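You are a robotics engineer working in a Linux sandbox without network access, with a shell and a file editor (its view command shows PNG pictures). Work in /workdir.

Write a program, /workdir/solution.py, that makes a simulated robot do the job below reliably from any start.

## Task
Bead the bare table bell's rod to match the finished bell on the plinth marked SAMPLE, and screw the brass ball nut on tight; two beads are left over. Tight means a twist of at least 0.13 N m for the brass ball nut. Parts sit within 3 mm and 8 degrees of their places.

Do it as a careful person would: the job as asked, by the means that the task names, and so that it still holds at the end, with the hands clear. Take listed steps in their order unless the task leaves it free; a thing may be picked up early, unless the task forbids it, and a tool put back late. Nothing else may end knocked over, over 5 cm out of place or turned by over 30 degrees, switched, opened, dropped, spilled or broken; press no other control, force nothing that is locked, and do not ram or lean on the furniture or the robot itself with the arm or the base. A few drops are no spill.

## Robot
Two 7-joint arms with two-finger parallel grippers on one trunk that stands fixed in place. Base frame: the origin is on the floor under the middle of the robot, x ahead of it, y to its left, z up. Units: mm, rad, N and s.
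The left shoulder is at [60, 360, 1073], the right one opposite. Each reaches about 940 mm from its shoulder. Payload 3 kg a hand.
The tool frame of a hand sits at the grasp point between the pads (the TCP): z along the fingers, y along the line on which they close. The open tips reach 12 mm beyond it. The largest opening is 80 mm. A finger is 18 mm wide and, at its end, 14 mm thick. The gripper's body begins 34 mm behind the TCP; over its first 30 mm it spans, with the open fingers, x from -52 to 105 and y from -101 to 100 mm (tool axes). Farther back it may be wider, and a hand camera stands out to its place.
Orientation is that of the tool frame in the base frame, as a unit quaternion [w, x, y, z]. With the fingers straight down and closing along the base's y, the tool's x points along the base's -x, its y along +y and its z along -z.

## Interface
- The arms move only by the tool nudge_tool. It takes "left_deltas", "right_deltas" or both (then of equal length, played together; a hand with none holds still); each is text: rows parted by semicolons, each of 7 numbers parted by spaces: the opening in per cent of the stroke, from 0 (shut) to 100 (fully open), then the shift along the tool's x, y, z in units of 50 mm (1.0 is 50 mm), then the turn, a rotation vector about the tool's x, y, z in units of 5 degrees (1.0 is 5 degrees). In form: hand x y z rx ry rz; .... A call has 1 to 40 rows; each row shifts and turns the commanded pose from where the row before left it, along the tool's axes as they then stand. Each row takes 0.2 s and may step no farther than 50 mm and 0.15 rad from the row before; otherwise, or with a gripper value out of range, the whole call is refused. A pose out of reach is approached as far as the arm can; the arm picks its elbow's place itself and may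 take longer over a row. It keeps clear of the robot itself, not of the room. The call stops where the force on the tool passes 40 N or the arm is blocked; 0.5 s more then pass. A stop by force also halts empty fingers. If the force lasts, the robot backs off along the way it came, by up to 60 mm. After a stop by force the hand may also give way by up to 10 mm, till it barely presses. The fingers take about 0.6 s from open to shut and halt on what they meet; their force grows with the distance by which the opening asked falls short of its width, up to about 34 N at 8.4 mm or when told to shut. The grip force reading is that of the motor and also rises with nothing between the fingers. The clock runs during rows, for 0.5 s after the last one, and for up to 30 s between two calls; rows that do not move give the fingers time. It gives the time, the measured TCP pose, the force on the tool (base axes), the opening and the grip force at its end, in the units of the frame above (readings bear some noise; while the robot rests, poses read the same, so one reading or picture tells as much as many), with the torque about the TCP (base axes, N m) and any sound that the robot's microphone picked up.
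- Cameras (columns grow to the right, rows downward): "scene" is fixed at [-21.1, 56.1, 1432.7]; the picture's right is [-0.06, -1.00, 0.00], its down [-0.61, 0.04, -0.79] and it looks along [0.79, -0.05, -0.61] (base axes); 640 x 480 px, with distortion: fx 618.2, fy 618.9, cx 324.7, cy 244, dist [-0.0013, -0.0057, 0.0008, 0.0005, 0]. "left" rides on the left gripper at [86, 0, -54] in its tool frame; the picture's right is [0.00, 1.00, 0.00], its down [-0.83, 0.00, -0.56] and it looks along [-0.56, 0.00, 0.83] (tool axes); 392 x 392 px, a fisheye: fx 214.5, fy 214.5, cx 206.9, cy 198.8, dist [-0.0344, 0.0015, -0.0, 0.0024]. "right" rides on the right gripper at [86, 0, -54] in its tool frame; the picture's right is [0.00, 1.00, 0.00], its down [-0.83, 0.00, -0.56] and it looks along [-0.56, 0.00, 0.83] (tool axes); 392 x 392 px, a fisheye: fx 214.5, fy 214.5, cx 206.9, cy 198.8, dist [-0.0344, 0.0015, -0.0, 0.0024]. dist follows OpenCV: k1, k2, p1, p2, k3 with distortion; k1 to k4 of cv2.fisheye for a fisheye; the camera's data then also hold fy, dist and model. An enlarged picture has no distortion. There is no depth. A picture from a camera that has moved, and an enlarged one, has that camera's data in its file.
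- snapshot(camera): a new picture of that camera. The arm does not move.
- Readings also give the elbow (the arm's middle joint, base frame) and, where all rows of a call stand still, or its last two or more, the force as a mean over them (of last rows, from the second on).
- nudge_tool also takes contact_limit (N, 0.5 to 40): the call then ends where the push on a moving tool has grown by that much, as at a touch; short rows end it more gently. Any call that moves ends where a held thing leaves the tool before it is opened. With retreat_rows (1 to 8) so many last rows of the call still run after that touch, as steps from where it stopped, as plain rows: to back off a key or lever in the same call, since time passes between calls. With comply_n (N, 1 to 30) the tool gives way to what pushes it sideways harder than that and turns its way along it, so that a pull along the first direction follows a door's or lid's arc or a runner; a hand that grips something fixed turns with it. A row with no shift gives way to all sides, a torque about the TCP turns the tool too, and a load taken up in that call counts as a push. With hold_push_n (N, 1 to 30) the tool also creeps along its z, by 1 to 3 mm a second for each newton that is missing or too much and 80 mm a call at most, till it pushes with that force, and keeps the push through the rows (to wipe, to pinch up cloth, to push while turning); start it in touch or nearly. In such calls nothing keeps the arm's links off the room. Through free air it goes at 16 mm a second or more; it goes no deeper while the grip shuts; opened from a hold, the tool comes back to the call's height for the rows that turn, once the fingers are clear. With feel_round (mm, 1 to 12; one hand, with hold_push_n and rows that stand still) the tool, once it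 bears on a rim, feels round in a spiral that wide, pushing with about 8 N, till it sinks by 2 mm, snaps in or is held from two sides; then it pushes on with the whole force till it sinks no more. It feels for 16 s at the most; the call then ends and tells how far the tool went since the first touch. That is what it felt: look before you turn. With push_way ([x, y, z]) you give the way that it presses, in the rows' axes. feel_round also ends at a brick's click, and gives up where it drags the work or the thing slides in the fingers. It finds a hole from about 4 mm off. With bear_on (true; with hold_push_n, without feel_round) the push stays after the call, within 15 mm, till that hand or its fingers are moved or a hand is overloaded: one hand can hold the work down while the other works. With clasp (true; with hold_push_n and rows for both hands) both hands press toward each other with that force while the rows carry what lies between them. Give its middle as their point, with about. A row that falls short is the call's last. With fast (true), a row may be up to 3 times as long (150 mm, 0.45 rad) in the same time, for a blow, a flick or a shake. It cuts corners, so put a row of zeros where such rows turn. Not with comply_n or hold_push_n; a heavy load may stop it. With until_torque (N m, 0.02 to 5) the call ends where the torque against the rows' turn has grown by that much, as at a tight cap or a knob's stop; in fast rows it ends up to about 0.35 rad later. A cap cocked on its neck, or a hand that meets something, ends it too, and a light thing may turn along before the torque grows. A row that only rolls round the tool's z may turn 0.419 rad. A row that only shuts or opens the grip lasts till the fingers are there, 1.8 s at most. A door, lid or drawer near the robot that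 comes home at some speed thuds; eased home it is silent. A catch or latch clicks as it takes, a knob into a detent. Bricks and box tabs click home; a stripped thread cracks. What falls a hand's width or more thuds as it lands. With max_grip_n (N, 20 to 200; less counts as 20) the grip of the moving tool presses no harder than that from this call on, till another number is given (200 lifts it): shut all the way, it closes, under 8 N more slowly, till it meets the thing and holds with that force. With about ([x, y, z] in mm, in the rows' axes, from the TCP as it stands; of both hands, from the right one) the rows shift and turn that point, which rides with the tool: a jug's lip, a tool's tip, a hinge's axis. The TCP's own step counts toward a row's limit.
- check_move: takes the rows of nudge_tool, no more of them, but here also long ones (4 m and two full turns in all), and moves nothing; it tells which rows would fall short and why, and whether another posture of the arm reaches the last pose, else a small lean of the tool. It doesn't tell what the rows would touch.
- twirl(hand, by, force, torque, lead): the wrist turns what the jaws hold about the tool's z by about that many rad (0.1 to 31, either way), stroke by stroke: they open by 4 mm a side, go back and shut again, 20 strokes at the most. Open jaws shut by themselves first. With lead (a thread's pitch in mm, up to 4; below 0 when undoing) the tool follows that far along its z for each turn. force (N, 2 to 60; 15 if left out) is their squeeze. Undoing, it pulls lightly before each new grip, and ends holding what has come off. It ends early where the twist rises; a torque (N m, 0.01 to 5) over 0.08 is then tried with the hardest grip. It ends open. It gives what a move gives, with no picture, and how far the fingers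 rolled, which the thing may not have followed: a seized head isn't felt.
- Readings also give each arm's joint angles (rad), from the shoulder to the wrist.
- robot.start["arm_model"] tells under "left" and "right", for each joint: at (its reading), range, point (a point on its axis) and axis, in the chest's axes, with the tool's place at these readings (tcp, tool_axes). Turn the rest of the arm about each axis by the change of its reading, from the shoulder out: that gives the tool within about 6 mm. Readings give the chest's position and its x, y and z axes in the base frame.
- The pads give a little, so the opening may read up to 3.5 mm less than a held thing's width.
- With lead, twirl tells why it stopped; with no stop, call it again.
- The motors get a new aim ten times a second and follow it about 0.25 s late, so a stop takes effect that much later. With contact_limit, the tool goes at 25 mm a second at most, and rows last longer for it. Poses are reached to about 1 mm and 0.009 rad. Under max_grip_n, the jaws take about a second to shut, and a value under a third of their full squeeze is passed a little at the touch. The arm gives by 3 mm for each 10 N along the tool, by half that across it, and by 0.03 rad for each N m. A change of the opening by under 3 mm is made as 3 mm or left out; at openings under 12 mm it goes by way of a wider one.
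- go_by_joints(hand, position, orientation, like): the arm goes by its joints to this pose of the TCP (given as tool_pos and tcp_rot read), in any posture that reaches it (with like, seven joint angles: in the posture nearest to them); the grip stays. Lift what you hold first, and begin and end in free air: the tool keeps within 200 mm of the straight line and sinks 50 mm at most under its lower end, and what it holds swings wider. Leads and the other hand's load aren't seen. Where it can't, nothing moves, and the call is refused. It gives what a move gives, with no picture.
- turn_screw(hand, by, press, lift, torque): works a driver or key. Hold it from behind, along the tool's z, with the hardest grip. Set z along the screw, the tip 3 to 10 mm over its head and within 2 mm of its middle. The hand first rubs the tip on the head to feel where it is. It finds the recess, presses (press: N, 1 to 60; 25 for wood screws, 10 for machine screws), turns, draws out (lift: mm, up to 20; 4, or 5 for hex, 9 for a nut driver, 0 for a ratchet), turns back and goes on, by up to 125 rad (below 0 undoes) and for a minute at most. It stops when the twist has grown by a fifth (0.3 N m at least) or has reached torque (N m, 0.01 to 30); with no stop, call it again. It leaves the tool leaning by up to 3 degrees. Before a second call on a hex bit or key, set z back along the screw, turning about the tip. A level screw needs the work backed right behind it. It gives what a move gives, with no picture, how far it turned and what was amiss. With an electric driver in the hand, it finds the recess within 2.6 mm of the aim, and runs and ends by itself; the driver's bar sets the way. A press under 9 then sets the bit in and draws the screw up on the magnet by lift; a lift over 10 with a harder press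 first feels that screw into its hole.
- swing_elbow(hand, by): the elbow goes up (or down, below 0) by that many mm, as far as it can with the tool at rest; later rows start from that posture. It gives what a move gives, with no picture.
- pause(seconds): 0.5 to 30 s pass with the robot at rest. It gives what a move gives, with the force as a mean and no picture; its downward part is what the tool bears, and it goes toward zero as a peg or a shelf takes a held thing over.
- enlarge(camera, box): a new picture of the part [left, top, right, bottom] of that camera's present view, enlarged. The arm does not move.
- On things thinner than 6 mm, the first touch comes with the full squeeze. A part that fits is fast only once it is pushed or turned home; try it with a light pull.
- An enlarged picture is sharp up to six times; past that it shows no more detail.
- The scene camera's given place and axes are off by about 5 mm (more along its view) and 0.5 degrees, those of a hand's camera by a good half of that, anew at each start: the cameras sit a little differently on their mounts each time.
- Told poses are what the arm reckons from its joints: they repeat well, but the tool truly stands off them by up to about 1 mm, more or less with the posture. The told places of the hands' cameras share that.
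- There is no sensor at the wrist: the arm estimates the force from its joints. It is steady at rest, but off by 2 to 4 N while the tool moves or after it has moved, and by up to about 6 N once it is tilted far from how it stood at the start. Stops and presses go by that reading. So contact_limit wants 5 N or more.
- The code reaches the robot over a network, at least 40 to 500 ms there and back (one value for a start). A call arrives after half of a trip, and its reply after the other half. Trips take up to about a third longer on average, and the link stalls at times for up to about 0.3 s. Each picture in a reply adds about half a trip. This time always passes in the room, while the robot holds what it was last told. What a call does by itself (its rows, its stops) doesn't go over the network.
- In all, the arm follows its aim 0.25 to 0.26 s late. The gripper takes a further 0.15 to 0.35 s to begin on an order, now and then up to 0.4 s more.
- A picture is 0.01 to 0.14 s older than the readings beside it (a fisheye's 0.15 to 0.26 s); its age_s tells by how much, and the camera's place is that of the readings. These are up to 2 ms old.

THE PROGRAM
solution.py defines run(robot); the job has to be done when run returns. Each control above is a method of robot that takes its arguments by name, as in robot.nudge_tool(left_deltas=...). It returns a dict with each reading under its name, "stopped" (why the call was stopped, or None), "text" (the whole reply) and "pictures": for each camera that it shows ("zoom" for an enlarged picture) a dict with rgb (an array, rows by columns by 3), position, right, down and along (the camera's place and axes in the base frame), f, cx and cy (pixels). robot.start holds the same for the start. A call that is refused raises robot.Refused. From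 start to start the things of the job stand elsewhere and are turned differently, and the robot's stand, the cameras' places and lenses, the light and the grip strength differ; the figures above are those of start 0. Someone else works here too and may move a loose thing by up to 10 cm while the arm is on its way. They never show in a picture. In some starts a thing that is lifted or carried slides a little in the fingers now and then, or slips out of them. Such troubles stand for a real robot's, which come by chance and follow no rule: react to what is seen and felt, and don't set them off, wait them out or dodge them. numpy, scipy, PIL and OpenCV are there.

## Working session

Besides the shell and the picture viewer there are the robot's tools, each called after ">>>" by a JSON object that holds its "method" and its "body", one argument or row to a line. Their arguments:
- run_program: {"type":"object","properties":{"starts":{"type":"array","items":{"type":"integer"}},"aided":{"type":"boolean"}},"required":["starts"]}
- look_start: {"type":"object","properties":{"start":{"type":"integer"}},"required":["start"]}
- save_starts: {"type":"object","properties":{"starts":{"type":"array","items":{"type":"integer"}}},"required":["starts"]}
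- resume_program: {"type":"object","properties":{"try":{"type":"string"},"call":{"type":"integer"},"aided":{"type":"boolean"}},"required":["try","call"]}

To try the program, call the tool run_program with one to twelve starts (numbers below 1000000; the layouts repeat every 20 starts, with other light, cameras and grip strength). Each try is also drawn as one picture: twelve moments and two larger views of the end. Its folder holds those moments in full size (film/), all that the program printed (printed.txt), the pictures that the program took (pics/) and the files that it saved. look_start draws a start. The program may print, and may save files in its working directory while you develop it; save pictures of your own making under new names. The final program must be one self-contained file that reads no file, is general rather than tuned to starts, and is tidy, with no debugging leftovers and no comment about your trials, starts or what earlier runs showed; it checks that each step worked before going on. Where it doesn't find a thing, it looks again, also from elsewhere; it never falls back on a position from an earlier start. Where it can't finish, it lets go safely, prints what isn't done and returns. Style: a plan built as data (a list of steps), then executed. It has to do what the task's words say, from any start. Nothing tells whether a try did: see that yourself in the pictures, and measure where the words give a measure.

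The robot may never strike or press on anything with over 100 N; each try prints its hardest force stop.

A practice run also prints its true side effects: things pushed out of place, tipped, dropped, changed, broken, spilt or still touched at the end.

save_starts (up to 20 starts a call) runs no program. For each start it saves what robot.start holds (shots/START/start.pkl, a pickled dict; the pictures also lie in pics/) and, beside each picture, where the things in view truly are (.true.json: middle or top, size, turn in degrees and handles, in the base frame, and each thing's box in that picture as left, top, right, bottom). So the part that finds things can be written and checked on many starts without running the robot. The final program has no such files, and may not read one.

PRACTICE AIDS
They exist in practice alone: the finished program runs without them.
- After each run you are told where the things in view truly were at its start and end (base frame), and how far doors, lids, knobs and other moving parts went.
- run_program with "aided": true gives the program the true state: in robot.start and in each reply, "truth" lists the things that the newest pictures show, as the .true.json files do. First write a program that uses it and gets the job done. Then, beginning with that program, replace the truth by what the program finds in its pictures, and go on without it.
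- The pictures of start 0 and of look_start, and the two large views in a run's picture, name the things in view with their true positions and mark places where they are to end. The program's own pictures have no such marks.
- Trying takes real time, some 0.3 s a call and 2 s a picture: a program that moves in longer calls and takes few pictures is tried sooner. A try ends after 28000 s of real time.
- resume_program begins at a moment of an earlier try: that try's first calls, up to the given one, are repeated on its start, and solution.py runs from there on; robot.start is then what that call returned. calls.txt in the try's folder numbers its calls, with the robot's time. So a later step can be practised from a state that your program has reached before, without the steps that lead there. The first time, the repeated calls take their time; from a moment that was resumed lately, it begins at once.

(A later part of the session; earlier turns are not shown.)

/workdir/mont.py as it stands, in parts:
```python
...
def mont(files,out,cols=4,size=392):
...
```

>>> {"method": "run_program", "body": {
  "starts": [21,22,23,25,31,32,33,34],
  "aided": true
}}

```text
start 21: the program ran to its end; ended at 79 s after 61 calls; force stops 0; side effects: none; picture: runs/017_start21/film.png
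truly, at the start (base frame, mm): bare table bell middle [545.0, -209.0, 835.0], turned -2.0 degrees; brass collar middle [582.0, 65.0, 765.0], turned -33.0 degrees; large red bead middle [676.0, 56.0, 771.0], turned -41.0 degrees; white disc bead middle [478.0, 75.0, 765.0], turned 37.0 degrees; teal faceted bead middle [712.0, -78.0, 770.0], turned -78.0 degrees; white disc bead middle [653.0, -137.0, 773.0], turned -34.0 degrees; small yellow bead middle [521.0, -55.0, 775.0], turned -90.0 degrees; brass ball nut middle [474.0, -85.0, 770.0], turned 40.0 degrees; finished sample bell middle [598.0, -351.0, 868.0], turned -93.0 degrees; small blue bead middle [521.0, -109.0, 775.0], turned -90.0 degrees; purple faceted bead middle [575.0, -1.0, 778.0], turned -90.0 degrees; sample plinth middle [598.0, -351.0, 773.0], turned -93.0 degrees; kitchen scale tare button middle [744.0, -25.0, 779.0], slid to -0.0 (shut 0.0, open 2.0); green bead board middle [575.0, -55.0, 764.0], turned -90.0 degrees; kitchen scale middle [830.0, 30.0, 769.0], turned -90.0 degrees; trinket dish middle [755.0, -125.0, 772.0], turned -90.0 degrees
truly, at the end (base frame, mm): bare table bell middle [545.0, -209.0, 835.0], turned -2.0 degrees; brass collar middle [582.0, 65.0, 765.0], turned -33.0 degrees; large red bead middle [676.0, 56.0, 771.0], turned -41.0 degrees; white disc bead middle [478.0, 75.0, 765.0], turned 37.0 degrees; teal faceted bead middle [712.0, -78.0, 770.0], turned -78.0 degrees; white disc bead middle [653.0, -137.0, 773.0], turned -34.0 degrees; small yellow bead middle [521.0, -55.0, 775.0], turned -90.0 degrees; brass ball nut middle [474.0, -85.0, 770.0], turned 40.0 degrees; purple faceted bead middle [575.0, -1.0, 778.0], turned -90.0 degrees; green bead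 board middle [575.0, -55.0, 764.0], turned -90.0 degrees; small blue bead middle [521.0, -109.0, 775.0], turned -90.0 degrees; kitchen scale tare button middle [744.0, -25.0, 779.0], slid to -0.0 (shut 0.0, open 2.0); trinket dish middle [755.0, -125.0, 772.0], turned -90.0 degrees; kitchen scale middle [830.0, 30.0, 769.0], turned -90.0 degrees
truly, parts that move: kitchen scale tare button slides from 0 (shut) to 2 (open) mm: -0 at the start, -0 to -0 on the way, -0 at the end
grip 23.5
grip 25.7

start 22: the program ran to its end; ended at 74 s after 61 calls; force stops 0; side effects: none; picture: runs/017_start22/film.png
truly, at the start (base frame, mm): bare table bell middle [424.0, -172.0, 835.0], turned -15.0 degrees; brass collar middle [537.0, -193.0, 765.0], turned 180.0 degrees; large red bead middle [508.0, 149.0, 771.0], turned -26.0 degrees; white disc bead middle [379.0, 126.0, 765.0], turned 150.0 degrees; teal faceted bead middle [586.0, 28.0, 770.0], turned -127.0 degrees; white disc bead middle [564.0, -61.0, 773.0], turned 15.0 degrees; small yellow bead middle [429.0, 8.0, 775.0], turned -91.0 degrees; brass ball nut middle [460.0, 175.0, 770.0], turned -128.0 degrees; finished sample bell middle [500.0, -285.0, 868.0], turned -93.0 degrees; gift tag middle [680.0, -312.0, 760.0], turned 0.0 degrees; sample plinth middle [500.0, -285.0, 773.0], turned -93.0 degrees; trinket dish middle [655.0, -195.0, 772.0], turned -90.0 degrees; purple faceted bead middle [484.0, 61.0, 778.0], turned -91.0 degrees; kitchen scale tare button middle [644.0, 25.0, 779.0], slid to -0.0 (shut 0.0, open 2.0); rubber stamp middle [765.0, -175.0, 799.0], turned 0.0 degrees; green bead board middle [483.0, 7.0, 764.0], turned -91.0 degrees
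truly, at the end (base frame, mm): bare table bell middle [424.0, -172.0, 835.0], turned -15.0 degrees; brass collar middle [537.0, -193.0, 765.0], turned 180.0 degrees; large red bead middle [508.0, 149.0, 771.0], turned -26.0 degrees; white disc bead middle [379.0, 126.0, 765.0], turned 150.0 degrees; teal faceted bead middle [586.0, 28.0, 770.0], turned -127.0 degrees; white disc bead middle [564.0, -61.0, 773.0], turned 15.0 degrees; small yellow bead middle [429.0, 8.0, 775.0], turned -91.0 degrees; brass ball nut middle [460.0, 175.0, 770.0], turned -128.0 degrees; purple faceted bead middle [484.0, 61.0, 778.0], turned -91.0 degrees; green bead board middle [483.0, 7.0, 764.0], turned -91.0 degrees; small blue bead middle [428.0, -46.0, 775.0], turned -91.0 degrees; kitchen scale tare button middle [644.0, 25.0, 779.0], slid to -0.0 (shut 0.0, open 2.0); kitchen scale middle [730.0, 80.0, 769.0], turned -90.0 degrees; trinket dish middle [655.0, -75.0, 772.0], turned -90.0 degrees; bangle middle [810.0, 215.0, 762.0], turned -90.0 degrees
truly, parts that move: kitchen scale tare button slides from 0 (shut) to 2 (open) mm: -0 at the start, -0 to -0 on the way, -0 at the end
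grip 27.0
grip 25.7

start 23: the program ran to its end; ended at 90 s after 62 calls; force stops 0; side effects: none; picture: runs/017_start23/film.png
truly, at the start (base frame, mm): bare table bell middle [618.0, -58.0, 835.0], turned -80.0 degrees; brass collar middle [492.0, -73.0, 765.0], turned 139.0 degrees; large red bead middle [708.0, 145.0, 772.0], turned -16.0 degrees; white disc bead middle [593.0, 266.0, 765.0], turned -86.0 degrees; teal faceted bead middle [625.0, 109.0, 778.0], turned -159.0 degrees; white disc bead middle [637.0, 65.0, 773.0], turned -94.0 degrees; small yellow bead middle [493.0, -13.0, 767.0], turned 28.0 degrees; brass ball nut middle [732.0, 85.0, 770.0], turned -53.0 degrees; finished sample bell middle [561.0, -178.0, 868.0], turned -79.0 degrees; sample plinth middle [561.0, -178.0, 773.0], turned -79.0 degrees; purple faceted bead middle [591.0, 176.0, 778.0], turned -94.0 degrees; gift tag middle [780.0, -212.0, 760.0], turned 0.0 degrees; green bead board middle [587.0, 122.0, 764.0], turned -94.0 degrees; kitchen scale tare button middle [744.0, 125.0, 779.0], slid to -0.0 (shut 0.0, open 2.0); trinket dish middle [755.0, -95.0, 772.0], turned -90.0 degrees; small blue bead middle [530.0, 72.0, 775.0], turned -94.0 degrees
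truly, at the end (base frame, mm): bare table bell middle [618.0, -58.0, 835.0], turned -80.0 degrees; brass collar middle [492.0, -73.0, 765.0], turned 139.0 degrees; large red bead middle [708.0, 145.0, 772.0], turned -16.0 degrees; white disc bead middle [593.0, 266.0, 765.0], turned -86.0 degrees; teal faceted bead middle [625.0, 109.0, 778.0], turned -159.0 degrees; white disc bead middle [637.0, 65.0, 773.0], turned -94.0 degrees; small yellow bead middle [493.0, -13.0, 767.0], turned 28.0 degrees; brass ball nut middle [732.0, 85.0, 770.0], turned -53.0 degrees; purple faceted bead middle [591.0, 176.0, 778.0], turned -94.0 degrees; green bead board middle [587.0, 122.0, 764.0], turned -94.0 degrees; kitchen scale tare button middle [744.0, 125.0, 779.0], slid to -0.0 (shut 0.0, open 2.0); small blue bead middle [530.0, 72.0, 775.0], turned -94.0 degrees; finished sample bell middle [561.0, -178.0, 868.0], turned -79.0 degrees; kitchen scale middle [830.0, 180.0, 769.0], turned -90.0 degrees; trinket dish middle [755.0, 25.0, 772.0], turned -90.0 degrees; sample plinth middle [561.0, -178.0, 773.0], turned -79.0 degrees
truly, parts that move: kitchen scale tare button slides from 0 (shut) to 2 (open) mm: -0 at the start, -0 to -0 on the way, -0 at the end
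grip 24.2
grip 24.3

start 25: the program ran to its end; ended at 77 s after 62 calls; force stops 0; side effects: none; picture: runs/017_start25/film.png
truly, at the start (base frame, mm): bare table bell middle [675.0, -148.0, 835.0], turned 3.0 degrees; brass collar middle [665.0, 29.0, 773.0], turned -102.0 degrees; large red bead middle [691.0, 133.0, 771.0], turned -160.0 degrees; white disc bead middle [581.0, 153.0, 765.0], turned 10.0 degrees; teal faceted bead middle [742.0, 2.0, 770.0], turned -135.0 degrees; white disc bead middle [679.0, -59.0, 773.0], turned -90.0 degrees; small yellow bead middle [523.0, 21.0, 769.0], turned 146.0 degrees; brass ball nut middle [639.0, 123.0, 770.0], turned 70.0 degrees; finished sample bell middle [606.0, -296.0, 868.0], turned -102.0 degrees; sample plinth middle [606.0, -296.0, 773.0], turned -102.0 degrees; small blue bead middle [571.0, -59.0, 775.0], turned -90.0 degrees; trinket dish middle [805.0, -195.0, 772.0], turned -90.0 degrees; green bead board middle [625.0, -5.0, 764.0], turned -90.0 degrees; purple faceted bead middle [625.0, 49.0, 778.0], turned -90.0 degrees; trinket dish middle [805.0, -75.0, 772.0], turned -90.0 degrees; gift tag middle [830.0, -312.0, 760.0], turned 0.0 degrees
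truly, at the end (base frame, mm): bare table bell middle [697.0, -234.0, 835.0], turned 5.0 degrees; brass collar middle [665.0, 29.0, 773.0], turned -102.0 degrees; large red bead middle [691.0, 133.0, 771.0], turned -160.0 degrees; white disc bead middle [581.0, 153.0, 765.0], turned 10.0 degrees; teal faceted bead middle [742.0, 2.0, 770.0], turned -135.0 degrees; white disc bead middle [679.0, -59.0, 773.0], turned -90.0 degrees; small yellow bead middle [523.0, 21.0, 769.0], turned 146.0 degrees; brass ball nut middle [639.0, 123.0, 770.0], turned 70.0 degrees; purple faceted bead middle [625.0, 49.0, 778.0], turned -90.0 degrees; green bead board middle [625.0, -5.0, 764.0], turned -90.0 degrees; finished sample bell middle [606.0, -296.0, 868.0], turned -102.0 degrees; small blue bead middle [571.0, -59.0, 775.0], turned -90.0 degrees; sample plinth middle [606.0, -296.0, 773.0], turned -102.0 degrees; kitchen scale middle [880.0, 80.0, 769.0], turned -90.0 degrees; trinket dish middle [805.0, -75.0, 772.0], turned -90.0 degrees; bangle middle [960.0, 215.0, 762.0], turned -90.0 degrees
truly, parts that move: kitchen scale tare button slides from 0 (shut) to 2 (open) mm: -0 at the start, -0 to -0 on the way, -0 at the end
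grip 23.4
grip 23.1

start 31: the program ran to its end; ended at 79 s after 62 calls; force stops 0; side effects: none; picture: runs/017_start31/film.png
truly, at the start (base frame, mm): bare table bell middle [650.0, -73.0, 835.0], turned -73.0 degrees; brass collar middle [559.0, 44.0, 765.0], turned -128.0 degrees; large red bead middle [781.0, 217.0, 771.0], turned 49.0 degrees; white disc bead middle [621.0, 149.0, 773.0], turned -90.0 degrees; teal faceted bead middle [786.0, 121.0, 770.0], turned -68.0 degrees; white disc bead middle [763.0, 25.0, 769.0], turned -99.0 degrees; small yellow bead middle [621.0, 95.0, 775.0], turned -90.0 degrees; brass ball nut middle [685.0, 19.0, 778.0], turned 119.0 degrees; finished sample bell middle [624.0, -194.0, 868.0], turned -92.0 degrees; sample plinth middle [624.0, -194.0, 773.0], turned -92.0 degrees; purple faceted bead middle [675.0, 149.0, 778.0], turned -90.0 degrees; gift tag middle [880.0, -212.0, 760.0], turned 0.0 degrees; small blue bead middle [621.0, 41.0, 775.0], turned -90.0 degrees; trinket dish middle [855.0, -95.0, 772.0], turned -90.0 degrees; green bead board middle [675.0, 95.0, 764.0], turned -90.0 degrees
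truly, at the end (base frame, mm): bare table bell middle [650.0, -73.0, 835.0], turned -73.0 degrees; brass collar middle [559.0, 44.0, 765.0], turned -128.0 degrees; large red bead middle [781.0, 217.0, 771.0], turned 49.0 degrees; white disc bead middle [621.0, 149.0, 773.0], turned -90.0 degrees; teal faceted bead middle [786.0, 121.0, 770.0], turned -68.0 degrees; white disc bead middle [763.0, 25.0, 769.0], turned -99.0 degrees; small yellow bead middle [621.0, 95.0, 775.0], turned -90.0 degrees; brass ball nut middle [685.0, 19.0, 778.0], turned 119.0 degrees; purple faceted bead middle [675.0, 149.0, 778.0], turned -90.0 degrees; kitchen scale middle [930.0, 180.0, 769.0], turned -90.0 degrees; green bead board middle [675.0, 95.0, 764.0], turned -90.0 degrees; trinket dish middle [855.0, 25.0, 772.0], turned -90.0 degrees; small blue bead middle [621.0, 41.0, 775.0], turned -90.0 degrees; bangle middle [1010.0, 315.0, 762.0], turned -90.0 degrees; finished sample bell middle [624.0, -194.0, 868.0], turned -92.0 degrees; ink pad middle [974.0, 20.0, 767.0], turned -90.0 degrees
truly, parts that move: kitchen scale tare button slides from 0 (shut) to 2 (open) mm: -0 at the start, -0 to -0 on the way, -0 at the end
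grip 20.4
grip 20.5

start 32: the program ran to its end; ended at 78 s after 62 calls; force stops 0; side effects: none; picture: runs/017_start32/film.png
truly, at the start (base frame, mm): bare table bell middle [736.0, -161.0, 835.0], turned -79.0 degrees; brass collar middle [622.0, 148.0, 765.0], turned 21.0 degrees; large red bead middle [712.0, 129.0, 771.0], turned 140.0 degrees; white disc bead middle [568.0, 66.0, 765.0], turned 173.0 degrees; teal faceted bead middle [777.0, 11.0, 770.0], turned 171.0 degrees; white disc bead middle [763.0, -62.0, 770.0], turned 126.0 degrees; small yellow bead middle [621.0, -5.0, 775.0], turned -90.0 degrees; brass ball nut middle [645.0, -214.0, 770.0], turned 26.0 degrees; finished sample bell middle [665.0, -299.0, 868.0], turned -99.0 degrees; sample plinth middle [665.0, -299.0, 773.0], turned -99.0 degrees; purple faceted bead middle [675.0, 49.0, 778.0], turned -90.0 degrees; small blue bead middle [621.0, -59.0, 775.0], turned -90.0 degrees; green bead board middle [675.0, -5.0, 764.0], turned -90.0 degrees; kitchen scale tare button middle [844.0, 25.0, 779.0], slid to -0.0 (shut 0.0, open 2.0); kitchen scale middle [930.0, 80.0, 769.0], turned -90.0 degrees; trinket dish middle [855.0, -195.0, 772.0], turned -90.0 degrees
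truly, at the end (base frame, mm): bare table bell middle [736.0, -161.0, 835.0], turned -79.0 degrees; brass collar middle [622.0, 148.0, 765.0], turned 21.0 degrees; large red bead middle [712.0, 129.0, 771.0], turned 140.0 degrees; white disc bead middle [568.0, 66.0, 765.0], turned 173.0 degrees; teal faceted bead middle [777.0, 11.0, 770.0], turned 171.0 degrees; white disc bead middle [763.0, -62.0, 770.0], turned 126.0 degrees; small yellow bead middle [621.0, -5.0, 775.0], turned -90.0 degrees; brass ball nut middle [645.0, -214.0, 770.0], turned 26.0 degrees; purple faceted bead middle [675.0, 49.0, 778.0], turned -90.0 degrees; green bead board middle [675.0, -5.0, 764.0], turned -90.0 degrees; small blue bead middle [621.0, -59.0, 775.0], turned -90.0 degrees; kitchen scale tare button middle [844.0, 25.0, 779.0], slid to -0.0 (shut 0.0, open 2.0); finished sample bell middle [665.0, -299.0, 868.0], turned -99.0 degrees; kitchen scale middle [930.0, 80.0, 769.0], turned -90.0 degrees; trinket dish middle [855.0, -75.0, 772.0], turned -90.0 degrees; sample plinth middle [665.0, -299.0, 773.0], turned -99.0 degrees
truly, parts that move: kitchen scale tare button slides from 0 (shut) to 2 (open) mm: -0 at the start, -0 to -0 on the way, -0 at the end
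grip 21.6
grip 23.8

start 33: the program ran to its end; ended at 100 s after 62 calls; force stops 0; side effects: none; picture: runs/017_start33/film.png
truly, at the start (base frame, mm): bare table bell middle [526.0, -7.0, 835.0], turned -19.0 degrees; brass collar middle [608.0, 56.0, 770.0], turned -90.0 degrees; large red bead middle [554.0, 321.0, 771.0], turned 4.0 degrees; white disc bead middle [646.0, 254.0, 765.0], turned -82.0 degrees; teal faceted bead middle [612.0, 147.0, 778.0], turned -90.0 degrees; white disc bead middle [640.0, 95.0, 773.0], turned -135.0 degrees; small yellow bead middle [463.0, 111.0, 769.0], turned 63.0 degrees; brass ball nut middle [626.0, -34.0, 770.0], turned -170.0 degrees; finished sample bell middle [595.0, -130.0, 868.0], turned -104.0 degrees; purple faceted bead middle [575.0, 199.0, 778.0], turned -90.0 degrees; sample plinth middle [595.0, -130.0, 773.0], turned -104.0 degrees; green bead board middle [575.0, 145.0, 764.0], turned -90.0 degrees; small blue bead middle [521.0, 91.0, 775.0], turned -90.0 degrees; kitchen scale tare button middle [744.0, 175.0, 779.0], slid to -0.0 (shut 0.0, open 2.0); trinket dish middle [755.0, -45.0, 772.0], turned -90.0 degrees; gift tag middle [780.0, -162.0, 760.0], turned 0.0 degrees
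truly, at the end (base frame, mm): bare table bell middle [526.0, -7.0, 835.0], turned -19.0 degrees; brass collar middle [608.0, 56.0, 770.0], turned -90.0 degrees; large red bead middle [554.0, 321.0, 771.0], turned 4.0 degrees; white disc bead middle [646.0, 254.0, 765.0], turned -82.0 degrees; teal faceted bead middle [612.0, 147.0, 778.0], turned -90.0 degrees; white disc bead middle [640.0, 95.0, 773.0], turned -135.0 degrees; small yellow bead middle [463.0, 111.0, 769.0], turned 63.0 degrees; brass ball nut middle [626.0, -34.0, 770.0], turned -170.0 degrees; purple faceted bead middle [575.0, 199.0, 778.0], turned -90.0 degrees; green bead board middle [575.0, 145.0, 764.0], turned -90.0 degrees; small blue bead middle [521.0, 91.0, 775.0], turned -90.0 degrees; finished sample bell middle [595.0, -130.0, 868.0], turned -104.0 degrees; kitchen scale middle [830.0, 230.0, 769.0], turned -90.0 degrees; trinket dish middle [755.0, 75.0, 772.0], turned -90.0 degrees; sample plinth middle [595.0, -130.0, 773.0], turned -104.0 degrees; bangle middle [910.0, 365.0, 762.0], turned -90.0 degrees
truly, parts that move: kitchen scale tare button slides from 0 (shut) to 2 (open) mm: -0 at the start, -0 to -0 on the way, -0 at the end
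grip 24.5
grip 22.0

start 34: the program ran to its end; ended at 74 s after 61 calls; force stops 0; side effects: none; picture: runs/017_start34/film.png
truly, at the start (base frame, mm): bare table bell middle [469.0, -103.0, 835.0], turned -91.0 degrees; brass collar middle [381.0, -97.0, 765.0], turned 116.0 degrees; large red bead middle [527.0, 166.0, 771.0], turned -46.0 degrees; white disc bead middle [386.0, 95.0, 769.0], turned 129.0 degrees; teal faceted bead middle [522.0, 34.0, 778.0], turned -77.0 degrees; white disc bead middle [574.0, -16.0, 765.0], turned 25.0 degrees; small yellow bead middle [358.0, 41.0, 767.0], turned 35.0 degrees; brass ball nut middle [377.0, -169.0, 770.0], turned 37.0 degrees; finished sample bell middle [518.0, -219.0, 868.0], turned -94.0 degrees; sample plinth middle [518.0, -219.0, 773.0], turned -94.0 degrees; purple faceted bead middle [475.0, 99.0, 778.0], turned -90.0 degrees; kitchen scale tare button middle [644.0, 75.0, 779.0], slid to -0.0 (shut 0.0, open 2.0); trinket dish middle [655.0, -145.0, 772.0], turned -90.0 degrees; kitchen scale middle [730.0, 130.0, 769.0], turned -90.0 degrees; gift tag middle [680.0, -262.0, 760.0], turned 0.0 degrees; bangle middle [810.0, 265.0, 762.0], turned -90.0 degrees
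truly, at the end (base frame, mm): bare table bell middle [469.0, -103.0, 835.0], turned -91.0 degrees; brass collar middle [381.0, -97.0, 765.0], turned 116.0 degrees; large red bead middle [527.0, 166.0, 771.0], turned -46.0 degrees; white disc bead middle [386.0, 95.0, 769.0], turned 129.0 degrees; teal faceted bead middle [522.0, 34.0, 778.0], turned -77.0 degrees; white disc bead middle [574.0, -16.0, 765.0], turned 25.0 degrees; small yellow bead middle [358.0, 41.0, 767.0], turned 35.0 degrees; brass ball nut middle [377.0, -169.0, 770.0], turned 37.0 degrees; purple faceted bead middle [475.0, 99.0, 778.0], turned -90.0 degrees; kitchen scale tare button middle [644.0, 75.0, 779.0], slid to -0.0 (shut 0.0, open 2.0); green bead board middle [475.0, 45.0, 764.0], turned -90.0 degrees; small blue bead middle [421.0, -9.0, 775.0], turned -90.0 degrees; kitchen scale middle [730.0, 130.0, 769.0], turned -90.0 degrees; trinket dish middle [655.0, -25.0, 772.0], turned -90.0 degrees; bangle middle [810.0, 265.0, 762.0], turned -90.0 degrees; ink pad middle [774.0, -30.0, 767.0], turned -90.0 degrees
truly, parts that move: kitchen scale tare button slides from 0 (shut) to 2 (open) mm: -0 at the start, -0 to -0 on the way, -0 at the end
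grip 18.6
grip 18.3
```

```bash
cd /workdir && ls && cat base.py && cat mont.py
```

```text
base.py
mont.py
ortho.py
pics
runs
shots
solution.py
start0
v
import numpy as np, cv2, pickle
from scipy.spatial.transform import Rotation as Rot
def qR(q): return Rot.from_quat([q[1],q[2],q[3],q[0]]).as_matrix()
def Rq(R):
    q=Rot.from_matrix(R).as_quat(); return [q[3],q[0],q[1],q[2]]
DOWN=np.diag([-1.,1,-1])
def ori(yaw=0,tilt=0):
    return Rot.from_euler('z',yaw,degrees=True).as_matrix()@DOWN@Rot.from_euler('y',tilt,degrees=True).as_matrix()
def pose(r,h): return np.array(r[h+'_tool_pos'],float),qR(r[h+'_tcp_rot'])
def rows(p0,R0,p1,R1,g,step=40,astep=0.13,extra=0):
    rv=Rot.from_matrix(R0.T@R1).as_rotvec()
    n=int(max(1,np.ceil(np.linalg.norm(p1-p0)/step),np.ceil(np.linalg.norm(rv)/astep)))
    out=[];R=R0
    for i in range(n):
        d=R.T@(p1-p0)/n
        out.append([g,*(d/50),*(np.degrees(rv/n)/5)])
        R=R@Rot.from_rotvec(rv/n).as_matrix()
    out+=[[g,0,0,0,0,0,0]]*extra
    return out
def txt(rs): return '; '.join(' '.join('%.5f'%v for v in r) for r in rs)
def project(c,P):
    P=np.atleast_2d(P)-c['position']
    X=np.stack([P@c['right'],P@c['down'],P@c['along']],1)
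    if c.get('model')=='fisheye':
        r=np.hypot(X[:,0],X[:,1]);th=np.arctan2(r,X[:,2]);k=c['dist']
        d=th*(1+k[0]*th**2+k[1]*th**4+k[2]*th**6+k[3]*th**8)
        u=X[:,:2]*(d/np.maximum(r,1e-9))[:,None]
    else: u=X[:,:2]/X[:,2:]
    return u*[c['f'],c.get('fy',c['f'])]+[c['cx'],c['cy']]
class Bot:
    def __init__(s,robot): s.rb=robot; s.r=robot.start; s.n=0; s.g={'left':100,'right':100}; s.log=[]
    def go(s,h,p,R,g=None,extra=1,step=40,**k):
        if g is not None: s.g[h]=g
        p0,R0=pose(s.r,h)
        rs=rows(p0,R0,np.array(p,float),R,s.g[h],step=step,extra=extra)
        s.r=s.rb.nudge_tool(**{h+'_deltas':txt(rs)},**k)
        p1,R1=pose(s.r,h)
        if s.r['stopped'] or k: print('go',h,np.round(p,1),'err',np.round(p1-p,1),np.round(np.degrees(Rot.from_matrix(R1@R.T).as_rotvec()),2),s.r['stopped'],'F',s.r[h+'_force'],'w',s.r[h+'_width'],'t',s.r['t'],list(s.r['pictures']))
        return s.r
    def zoom(s,cam,c,P,half,name):
        u=project(c,P)[0]
        z=s.rb.enlarge(camera=cam,box=[max(0,int(u[0]-half)),max(0,int(u[1]-half)),min(c["rgb"].shape[1],int(u[0]+half)),min(c["rgb"].shape[0],int(u[1]+half))])
        p=z['pictures']['zoom']
        pickle.dump((p,{k:v for k,v in s.r.items() if k!='pictures'}),open(name+'.pkl','wb'))
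        cv2.imwrite(name+'.png',p['rgb'][...,::-1])
        return z
def best_yaw(P,obst,pref=0,board=None,rad=11):
    best=None
    for yaw in range(-80,101,10):
        R=ori(yaw,0); cl=1e9
        for O,r in obst:
            q=R.T@np.array([O[0]-P[0],O[1]-P[1],0])
            for (x0,x1,y1) in [(-32,32,101),(-52,105,20)]:
                cl=min(cl,np.hypot(max(x0-q[0],q[0]-x1,0),max(abs(q[1])-y1,0))-r)
        if board is not None:
            for x in (-9,9):
                for y in (rad,rad+20,-rad,-rad-20):
                    q=P+R@[x,y,0]-board
                    cl=min(cl,4*(max(abs(q[0]),abs(q[1]))-82.5))
        s=min(cl,20)-abs(yaw-pref)*0.02
        if best is None or s>best[0]: best=(s,yaw,cl)
    return best[1]
def fine(b,h,p,R,tol=0.3):
    for i in range(5):
        if np.linalg.norm((pose(b.r,h)[0]-p)[:2])<tol and abs(pose(b.r,h)[0][2]-p[2])<0.8: break
        b.go(h,p,R,extra=0)
def grip(b,h,g,**k):
    b.g[h]=g; b.r=b.rb.nudge_tool(**{h+'_deltas':'%f 0 0 0 0 0 0'%g},**k); print('grip',g,b.r[h+'_width'],b.r[h+'_finger_force'],b.r['t'],b.r['stopped'])
def snd(r): return [l for l in r['text'].split('\n') if not l.startswith(('left_','right_','chest','t:','right joints','left joints'))]
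def show(b,tag,robot=None):
    r=b.r; s=''
    if robot:
        T=robot.snapshot(camera='scene')['truth']
        s=[(x['centre'],x['yaw'],x['tilt']) for x in T if x['name'] in('bare table bell','brass ball nut')]
    print(tag,r['t'],r['right_tool_pos'],'q7',r['right_joint angles'][6],'F',r['right_force'],'M',r['right_wrist_torque'],'w',r['right_width'],[l[:150] for l in snd(r) if not l.startswith('truth')],s)
import sys,cv2,numpy as np,os
def mont(files,out,cols=4,size=392):
    ims=[]
    for f in files:
        im=cv2.imread(f) if isinstance(f,str) else f
        s=size/max(im.shape[:2]); im=cv2.resize(im,None,fx=s,fy=s,interpolation=cv2.INTER_AREA if s<1 else cv2.INTER_CUBIC)
        c=np.zeros((size,size,3),np.uint8); c[:im.shape[0],:im.shape[1]]=im[:size,:size]
        if isinstance(f,str): cv2.putText(c,os.path.basename(f)[:-4],(3,14),0,0.5,(0,0,255),1)
        ims.append(c)
    while len(ims)%cols: ims.append(np.zeros((size,size,3),np.uint8))
    cv2.imwrite(out,np.vstack([np.hstack(ims[i:i+cols]) for i in range(0,len(ims),cols)]))
if __name__=='__main__': mont(sys.argv[4:],sys.argv[1],int(sys.argv[2]),int(sys.argv[3]))
```

```bash
cd /workdir && cat solution.py | tail -90; cat ortho.py; ls runs; ls runs/017_start21 runs/017_start21/* | head -40
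```

```text
    else: u=X[:,:2]/X[:,2:]
    return u*[c['f'],c.get('fy',c['f'])]+[c['cx'],c['cy']]
class Bot:
    def __init__(s,robot): s.rb=robot; s.r=robot.start; s.n=0; s.g={'left':100,'right':100}; s.log=[]
    def go(s,h,p,R,g=None,extra=1,step=40,**k):
        if g is not None: s.g[h]=g
        p0,R0=pose(s.r,h)
        rs=rows(p0,R0,np.array(p,float),R,s.g[h],step=step,extra=extra)
        s.r=s.rb.nudge_tool(**{h+'_deltas':txt(rs)},**k)
        p1,R1=pose(s.r,h)
        if s.r['stopped'] or k: print('go',h,np.round(p,1),'err',np.round(p1-p,1),np.round(np.degrees(Rot.from_matrix(R1@R.T).as_rotvec()),2),s.r['stopped'],'F',s.r[h+'_force'],'w',s.r[h+'_width'],'t',s.r['t'],list(s.r['pictures']))
        return s.r
    def zoom(s,cam,c,P,half,name):
        u=project(c,P)[0]
        z=s.rb.enlarge(camera=cam,box=[max(0,int(u[0]-half)),max(0,int(u[1]-half)),min(c["rgb"].shape[1],int(u[0]+half)),min(c["rgb"].shape[0],int(u[1]+half))])
        p=z['pictures']['zoom']
        pickle.dump((p,{k:v for k,v in s.r.items() if k!='pictures'}),open(name+'.pkl','wb'))
        cv2.imwrite(name+'.png',p['rgb'][...,::-1])
        return z
def best_yaw(P,obst,pref=0,board=None,rad=11):
    best=None
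    for yaw in range(-80,101,10):
        R=ori(yaw,0); cl=1e9
        for O,r in obst:
            q=R.T@np.array([O[0]-P[0],O[1]-P[1],0])
            for (x0,x1,y1) in [(-32,32,101),(-52,105,20)]:
                cl=min(cl,np.hypot(max(x0-q[0],q[0]-x1,0),max(abs(q[1])-y1,0))-r)
        if board is not None:
            for x in (-9,9):
                for y in (rad,rad+20,-rad,-rad-20):
                    q=P+R@[x,y,0]-board
                    cl=min(cl,4*(max(abs(q[0]),abs(q[1]))-82.5))
        s=min(cl,20)-abs(yaw-pref)*0.02
        if best is None or s>best[0]: best=(s,yaw,cl)
    return best[1]
def fine(b,h,p,R,tol=0.3):
    for i in range(5):
        if np.linalg.norm((pose(b.r,h)[0]-p)[:2])<tol and abs(pose(b.r,h)[0][2]-p[2])<0.8: break
        b.go(h,p,R,extra=0)
def grip(b,h,g,**k):
    b.g[h]=g; b.r=b.rb.nudge_tool(**{h+'_deltas':'%f 0 0 0 0 0 0'%g},**k); print('grip',g,b.r[h+'_width'],b.r[h+'_finger_force'],b.r['t'],b.r['stopped'])
def snd(r): return [l for l in r['text'].split('\n') if not l.startswith(('left_','right_','chest','t:','right joints','left joints'))]
def show(b,tag,robot=None):
    r=b.r; s=''
    if robot:
        T=robot.snapshot(camera='scene')['truth']
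        s=[(x['centre'],x['yaw'],x['tilt']) for x in T if x['name'] in('bare table bell','brass ball nut')]
    print(tag,r['t'],r['right_tool_pos'],'q7',r['right_joint angles'][6],'F',r['right_force'],'M',r['right_wrist_torque'],'w',r['right_width'],[l[:150] for l in snd(r) if not l.startswith('truth')],s)
def run(robot):
    b=Bot(robot); D=[]
    def keep(tag,h,z,**k):
        p=dict(z['pictures']['zoom' if 'zoom' in z['pictures'] else h]); p['rgb']=cv2.imencode('.png',p['rgb'])[1]
        D.append(dict(tag=tag,hand=h,pic=p,pose=(b.r[h+'_tool_pos'],b.r[h+'_tcp_rot']),truth=z.get('truth'),**k))
    def cam(h):
        p,R=pose(b.r,h); c=dict(robot.start['pictures'][h])
        c.update(position=p+R@[86,0,-54],right=R@[0,1,0],down=R@[-.827,0,-.562],along=R@[-.562,0,.827]); return c
    def zoom(tag,h,P,half,**k):
        u=np.clip(project(cam(h),P)[0],half,392-half)
        z=robot.enlarge(camera=h,box=[int(u[0]-half),int(u[1]-half),int(u[0]+half),int(u[1]+half)]); keep(tag,h,z,**k); return z
    b.go('left',[500,190,1080],ori(0,15)); b.go('right',[500,-170,1080],ori(0,15))
    T={}
    for h in ['right','left']:
        for x in (55,195):
            for y in (35,165):
                z=robot.enlarge(camera=h,box=[x,y,x+160,y+160]); keep('survey',h,z)
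        s=robot.snapshot(camera=h); keep('full',h,s)
        for t in s['truth']: T[(t['name'],tuple(t['centre']))]=t
    T=list(T.values())
    b.go('left',[400,450,1080],ori(0,0),g=0); print('grip',b.r['left_finger_force'])
    b.go('right',[500,-170,1000],ori(0,0),g=0); print('grip',b.r['right_finger_force'])
    zoom('shut','right',pose(b.r,'right')[0],45)
    b.g={'left':100,'right':100}
    S=np.array([t for t in T if t['name']=='finished sample bell'][0]['centre']); B=np.array([t for t in T if t['name']=='bare table bell'][0]['centre'])
    for yaw in (-20,60):
        b.go('right',[B[0],B[1],985],ori(yaw,0)); b.go('right',[B[0],B[1],940],ori(yaw,0))
        zoom('tip','right',[B[0],B[1],900],40); b.go('right',[B[0],B[1],985],ori(yaw,0)); zoom('bell','right',[B[0],B[1],840],70)
    for yaw in (-20,40):
        R=ori(yaw,0); b.go('right',np.array([S[0],S[1],985])+R@[90,0,0],R); zoom('sample','right',[S[0],S[1],880],70)
    items=[t for t in T if any(w in t['name'] for w in('disc bead','faceted','small','large red','collar','ball nut'))]
    items.sort(key=lambda t:t['centre'][1])
    h='right'
    for t in items:
        P=np.array(t['centre'])
        if np.hypot(P[0]-60,P[1]+360)>780 and h=='right' and P[1]>0:
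            b.go('right',[400,-350,1050],ori(0,0)); h='left'
        if 'purple' in t['name'] or 'blue' in t['name']: yaws=(0,)
        else: yaws=(-30,60) if h=='right' else (30,-60)
        for yaw in yaws:
            b.go(h,[P[0],P[1],975],ori(yaw,0)); zoom('look',h,P,42,name=t['name'],at=P)
    pickle.dump(D,open('data.pkl','wb'))
from base import *
def ortho(c,O,ex,ey,xr,yr,s=4,grid=10):
    xs=np.arange(xr[0],xr[1],1/s);ys=np.arange(yr[0],yr[1],1/s)
    X,Y=np.meshgrid(xs,ys);P=O+X[...,None]*ex+Y[...,None]*ey
    u=project(c,P.reshape(-1,3)).reshape(*X.shape,2).astype(np.float32)
    im=cv2.remap(c['rgb'],u[...,0],u[...,1],cv2.INTER_CUBIC)[...,::-1].copy()
    if grid:
        ov=im.copy()
        for x in range(int(xr[0]),int(xr[1])):
            if x%grid==0: cv2.line(ov,(int((x-xr[0])*s),0),(int((x-xr[0])*s),len(ys)),(255,0,0),1); x%(2*grid)==0 and cv2.putText(im,str(x),(int((x-xr[0])*s),10),0,0.4,(0,0,255))
        for y in range(int(yr[0]),int(yr[1])):
            if y%grid==0: cv2.line(ov,(0,int((y-yr[0])*s)),(len(xs),int((y-yr[0])*s)),(255,0,0),1); y%(2*grid)==0 and cv2.putText(im,str(y),(0,int((y-yr[0])*s)),0,0.4,(0,0,255))
        im=cv2.addWeighted(im,0.7,ov,0.3,0)
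    return im
002_start1
003_start1
004_start1
005_start1
006_start6
007_start6
008_start6
009_start6
010_start6
011_start6
012_start6
013_start6
014_start6
015_start6
016_start6
017_start21
017_start22
017_start23
017_start25
017_start31
017_start32
017_start33
017_start34
runs/017_start21/calls.txt
runs/017_start21/data.pkl
runs/017_start21/film.png
runs/017_start21/printed.txt
runs/017_start21/solution.py

runs/017_start21:
calls.txt
data.pkl
film
film.png
pics
printed.txt
solution.py

runs/017_start21/film:
00_0s.png
01_5s.png
02_11s.png
03_23s.png
04_29s.png
05_35s.png
06_41s.png
07_48s.png
08_55s.png
09_71s.png
10_78s.png
11_79s.png

runs/017_start21/pics:
000_left.json
000_left.png
000_right.json
000_right.png
000_scene.json
000_scene.png
003_zoom.json
003_zoom.png
004_zoom.json
004_zoom.png
```

```bash
cd /workdir && cat > dl.py <<'E'
import pickle,cv2,numpy as np,glob
def load(n):
    f=glob.glob('/workdir/runs/*_start%d/data.pkl'%n)[-1]
    D=pickle.load(open(f,'rb'))
    for d in D:
        d['pic']['rgb']=cv2.imdecode(d['pic']['rgb'],1)
        for k in('position','right','down','along'): d['pic'][k]=np.array(d['pic'][k],float)
    return D
E
python3 -c "
from dl import *
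from mont import mont
D=load(21)
print([ (d['tag'],d.get('name')) for d in D])
mont([d['pic']['rgb'][...,::-1].copy() for d in D if d['tag'] in('survey','full','shut','tip','bell','sample')],'v/a.png',5,330)
mont([d['pic']['rgb'][...,::-1].copy() for d in D if d['tag'] in('look',)],'v/b.png',5,330)
print(D[0]['pic'].keys()); print(D[4]['truth'])
"
```

```text
[('survey', None), ('survey', None), ('survey', None), ('survey', None), ('full', None), ('survey', None), ('survey', None), ('survey', None), ('survey', None), ('full', None), ('shut', None), ('tip', None), ('bell', None), ('tip', None), ('bell', None), ('sample', None), ('sample', None), ('look', 'white disc bead'), ('look', 'white disc bead'), ('look', 'small blue bead'), ('look', 'brass ball nut'), ('look', 'brass ball nut'), ('look', 'teal faceted bead'), ('look', 'teal faceted bead'), ('look', 'small yellow bead'), ('look', 'small yellow bead'), ('look', 'purple faceted bead'), ('look', 'large red bead'), ('look', 'large red bead'), ('look', 'brass collar'), ('look', 'brass collar'), ('look', 'white disc bead'), ('look', 'white disc bead')]
dict_keys(['position', 'right', 'down', 'along', 'f', 'cx', 'cy', 'age_s', 'rgb'])
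[{'name': 'bare table bell', 'centre': [545.0, -209.0, 835.0], 'size': [76.0, 76.0, 151.0], 'yaw': -2.0, 'tilt': 0, 'foot_top_z': [760.0, 911.0]}, {'name': 'brass collar', 'centre': [582.0, 65.0, 765.0], 'size': [22.0, 22.0, 10.0], 'yaw': -33.0, 'tilt': 0, 'foot_top_z': [760.0, 770.0]}, {'name': 'large red bead', 'centre': [676.0, 56.0, 771.0], 'size': [26.0, 26.0, 22.0], 'yaw': -41.0, 'tilt': 0, 'foot_top_z': [760.0, 782.0]}, {'name': 'white disc bead', 'centre': [478.0, 75.0, 765.0], 'size': [21.0, 21.0, 10.0], 'yaw': 37.0, 'tilt': 0, 'foot_top_z': [760.0, 770.0]}, {'name': 'teal faceted bead', 'centre': [712.0, -78.0, 770.0], 'size': [21.0, 21.0, 20.0], 'yaw': -78.0, 'tilt': 90, 'foot_top_z': [757.0, 783.0]}, {'name': 'white disc bead', 'centre': [653.0, -137.0, 773.0], 'size': [21.0, 21.0, 10.0], 'yaw': -34.0, 'tilt': 0, 'foot_top_z': [768.0, 778.0]}, {'name': 'small yellow bead', 'centre': [521.0, -55.0, 775.0], 'size': [19.0, 19.0, 15.0], 'yaw': -90.0, 'tilt': 0, 'foot_top_z': [768.0, 783.0]}, {'name': 'brass ball nut', 'centre': [474.0, -85.0, 770.0], 'size': [22.0, 22.0, 20.0], 'yaw': 40.0, 'tilt': 0, 'foot_top_z': [760.0, 780.0]}, {'name': 'finished sample bell', 'centre': [598.0, -351.0, 868.0], 'size': [76.0, 76.0, 164.0], 'yaw': -93.0, 'tilt': 0, 'foot_top_z': [786.0, 950.0]}, {'name': 'small blue bead', 'centre': [521.0, -109.0, 775.0], 'size': [19.0, 19.0, 15.0], 'yaw': -90.0, 'tilt': 0, 'foot_top_z': [768.0, 783.0]}, {'name': 'green bead board', 'centre': [575.0, -55.0, 764.0], 'size': [165.0, 165.0, 8.0], 'yaw': -90.0, 'tilt': 0, 'foot_top_z': [760.0, 768.0]}, {'name': 'purple faceted bead', 'centre': [575.0, -1.0, 778.0], 'size': [21.0, 21.0, 20.0], 'yaw': -90.0, 'tilt': 0, 'foot_top_z': [768.0, 788.0]}, {'name': 'sample plinth', 'centre': [598.0, -351.0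, 773.0], 'size': [90.0, 90.0, 26.0], 'yaw': -93.0, 'tilt': 0, 'foot_top_z': [760.0, 786.0]}, {'name': 'trinket dish', 'centre': [755.0, -125.0, 772.0], 'size': [110.0, 110.0, 24.0], 'yaw': -90.0, 'tilt': 0, 'foot_top_z': [760.0, 784.0]}, {'name': 'trinket dish', 'centre': [755.0, -245.0, 772.0], 'size': [110.0, 110.0, 24.0], 'yaw': -90.0, 'tilt': 0, 'foot_top_z': [760.0, 784.0]}, {'name': 'kitchen scale tare button', 'centre': [744.0, -25.0, 779.0], 'handles': [[744.0, -25.0, 781.0]], 'moves': 'slides', 'axis': [0.0, 0.0, -1.0], 'now': -0.0, 'shut_open': [0.0, 2.0]}]
```

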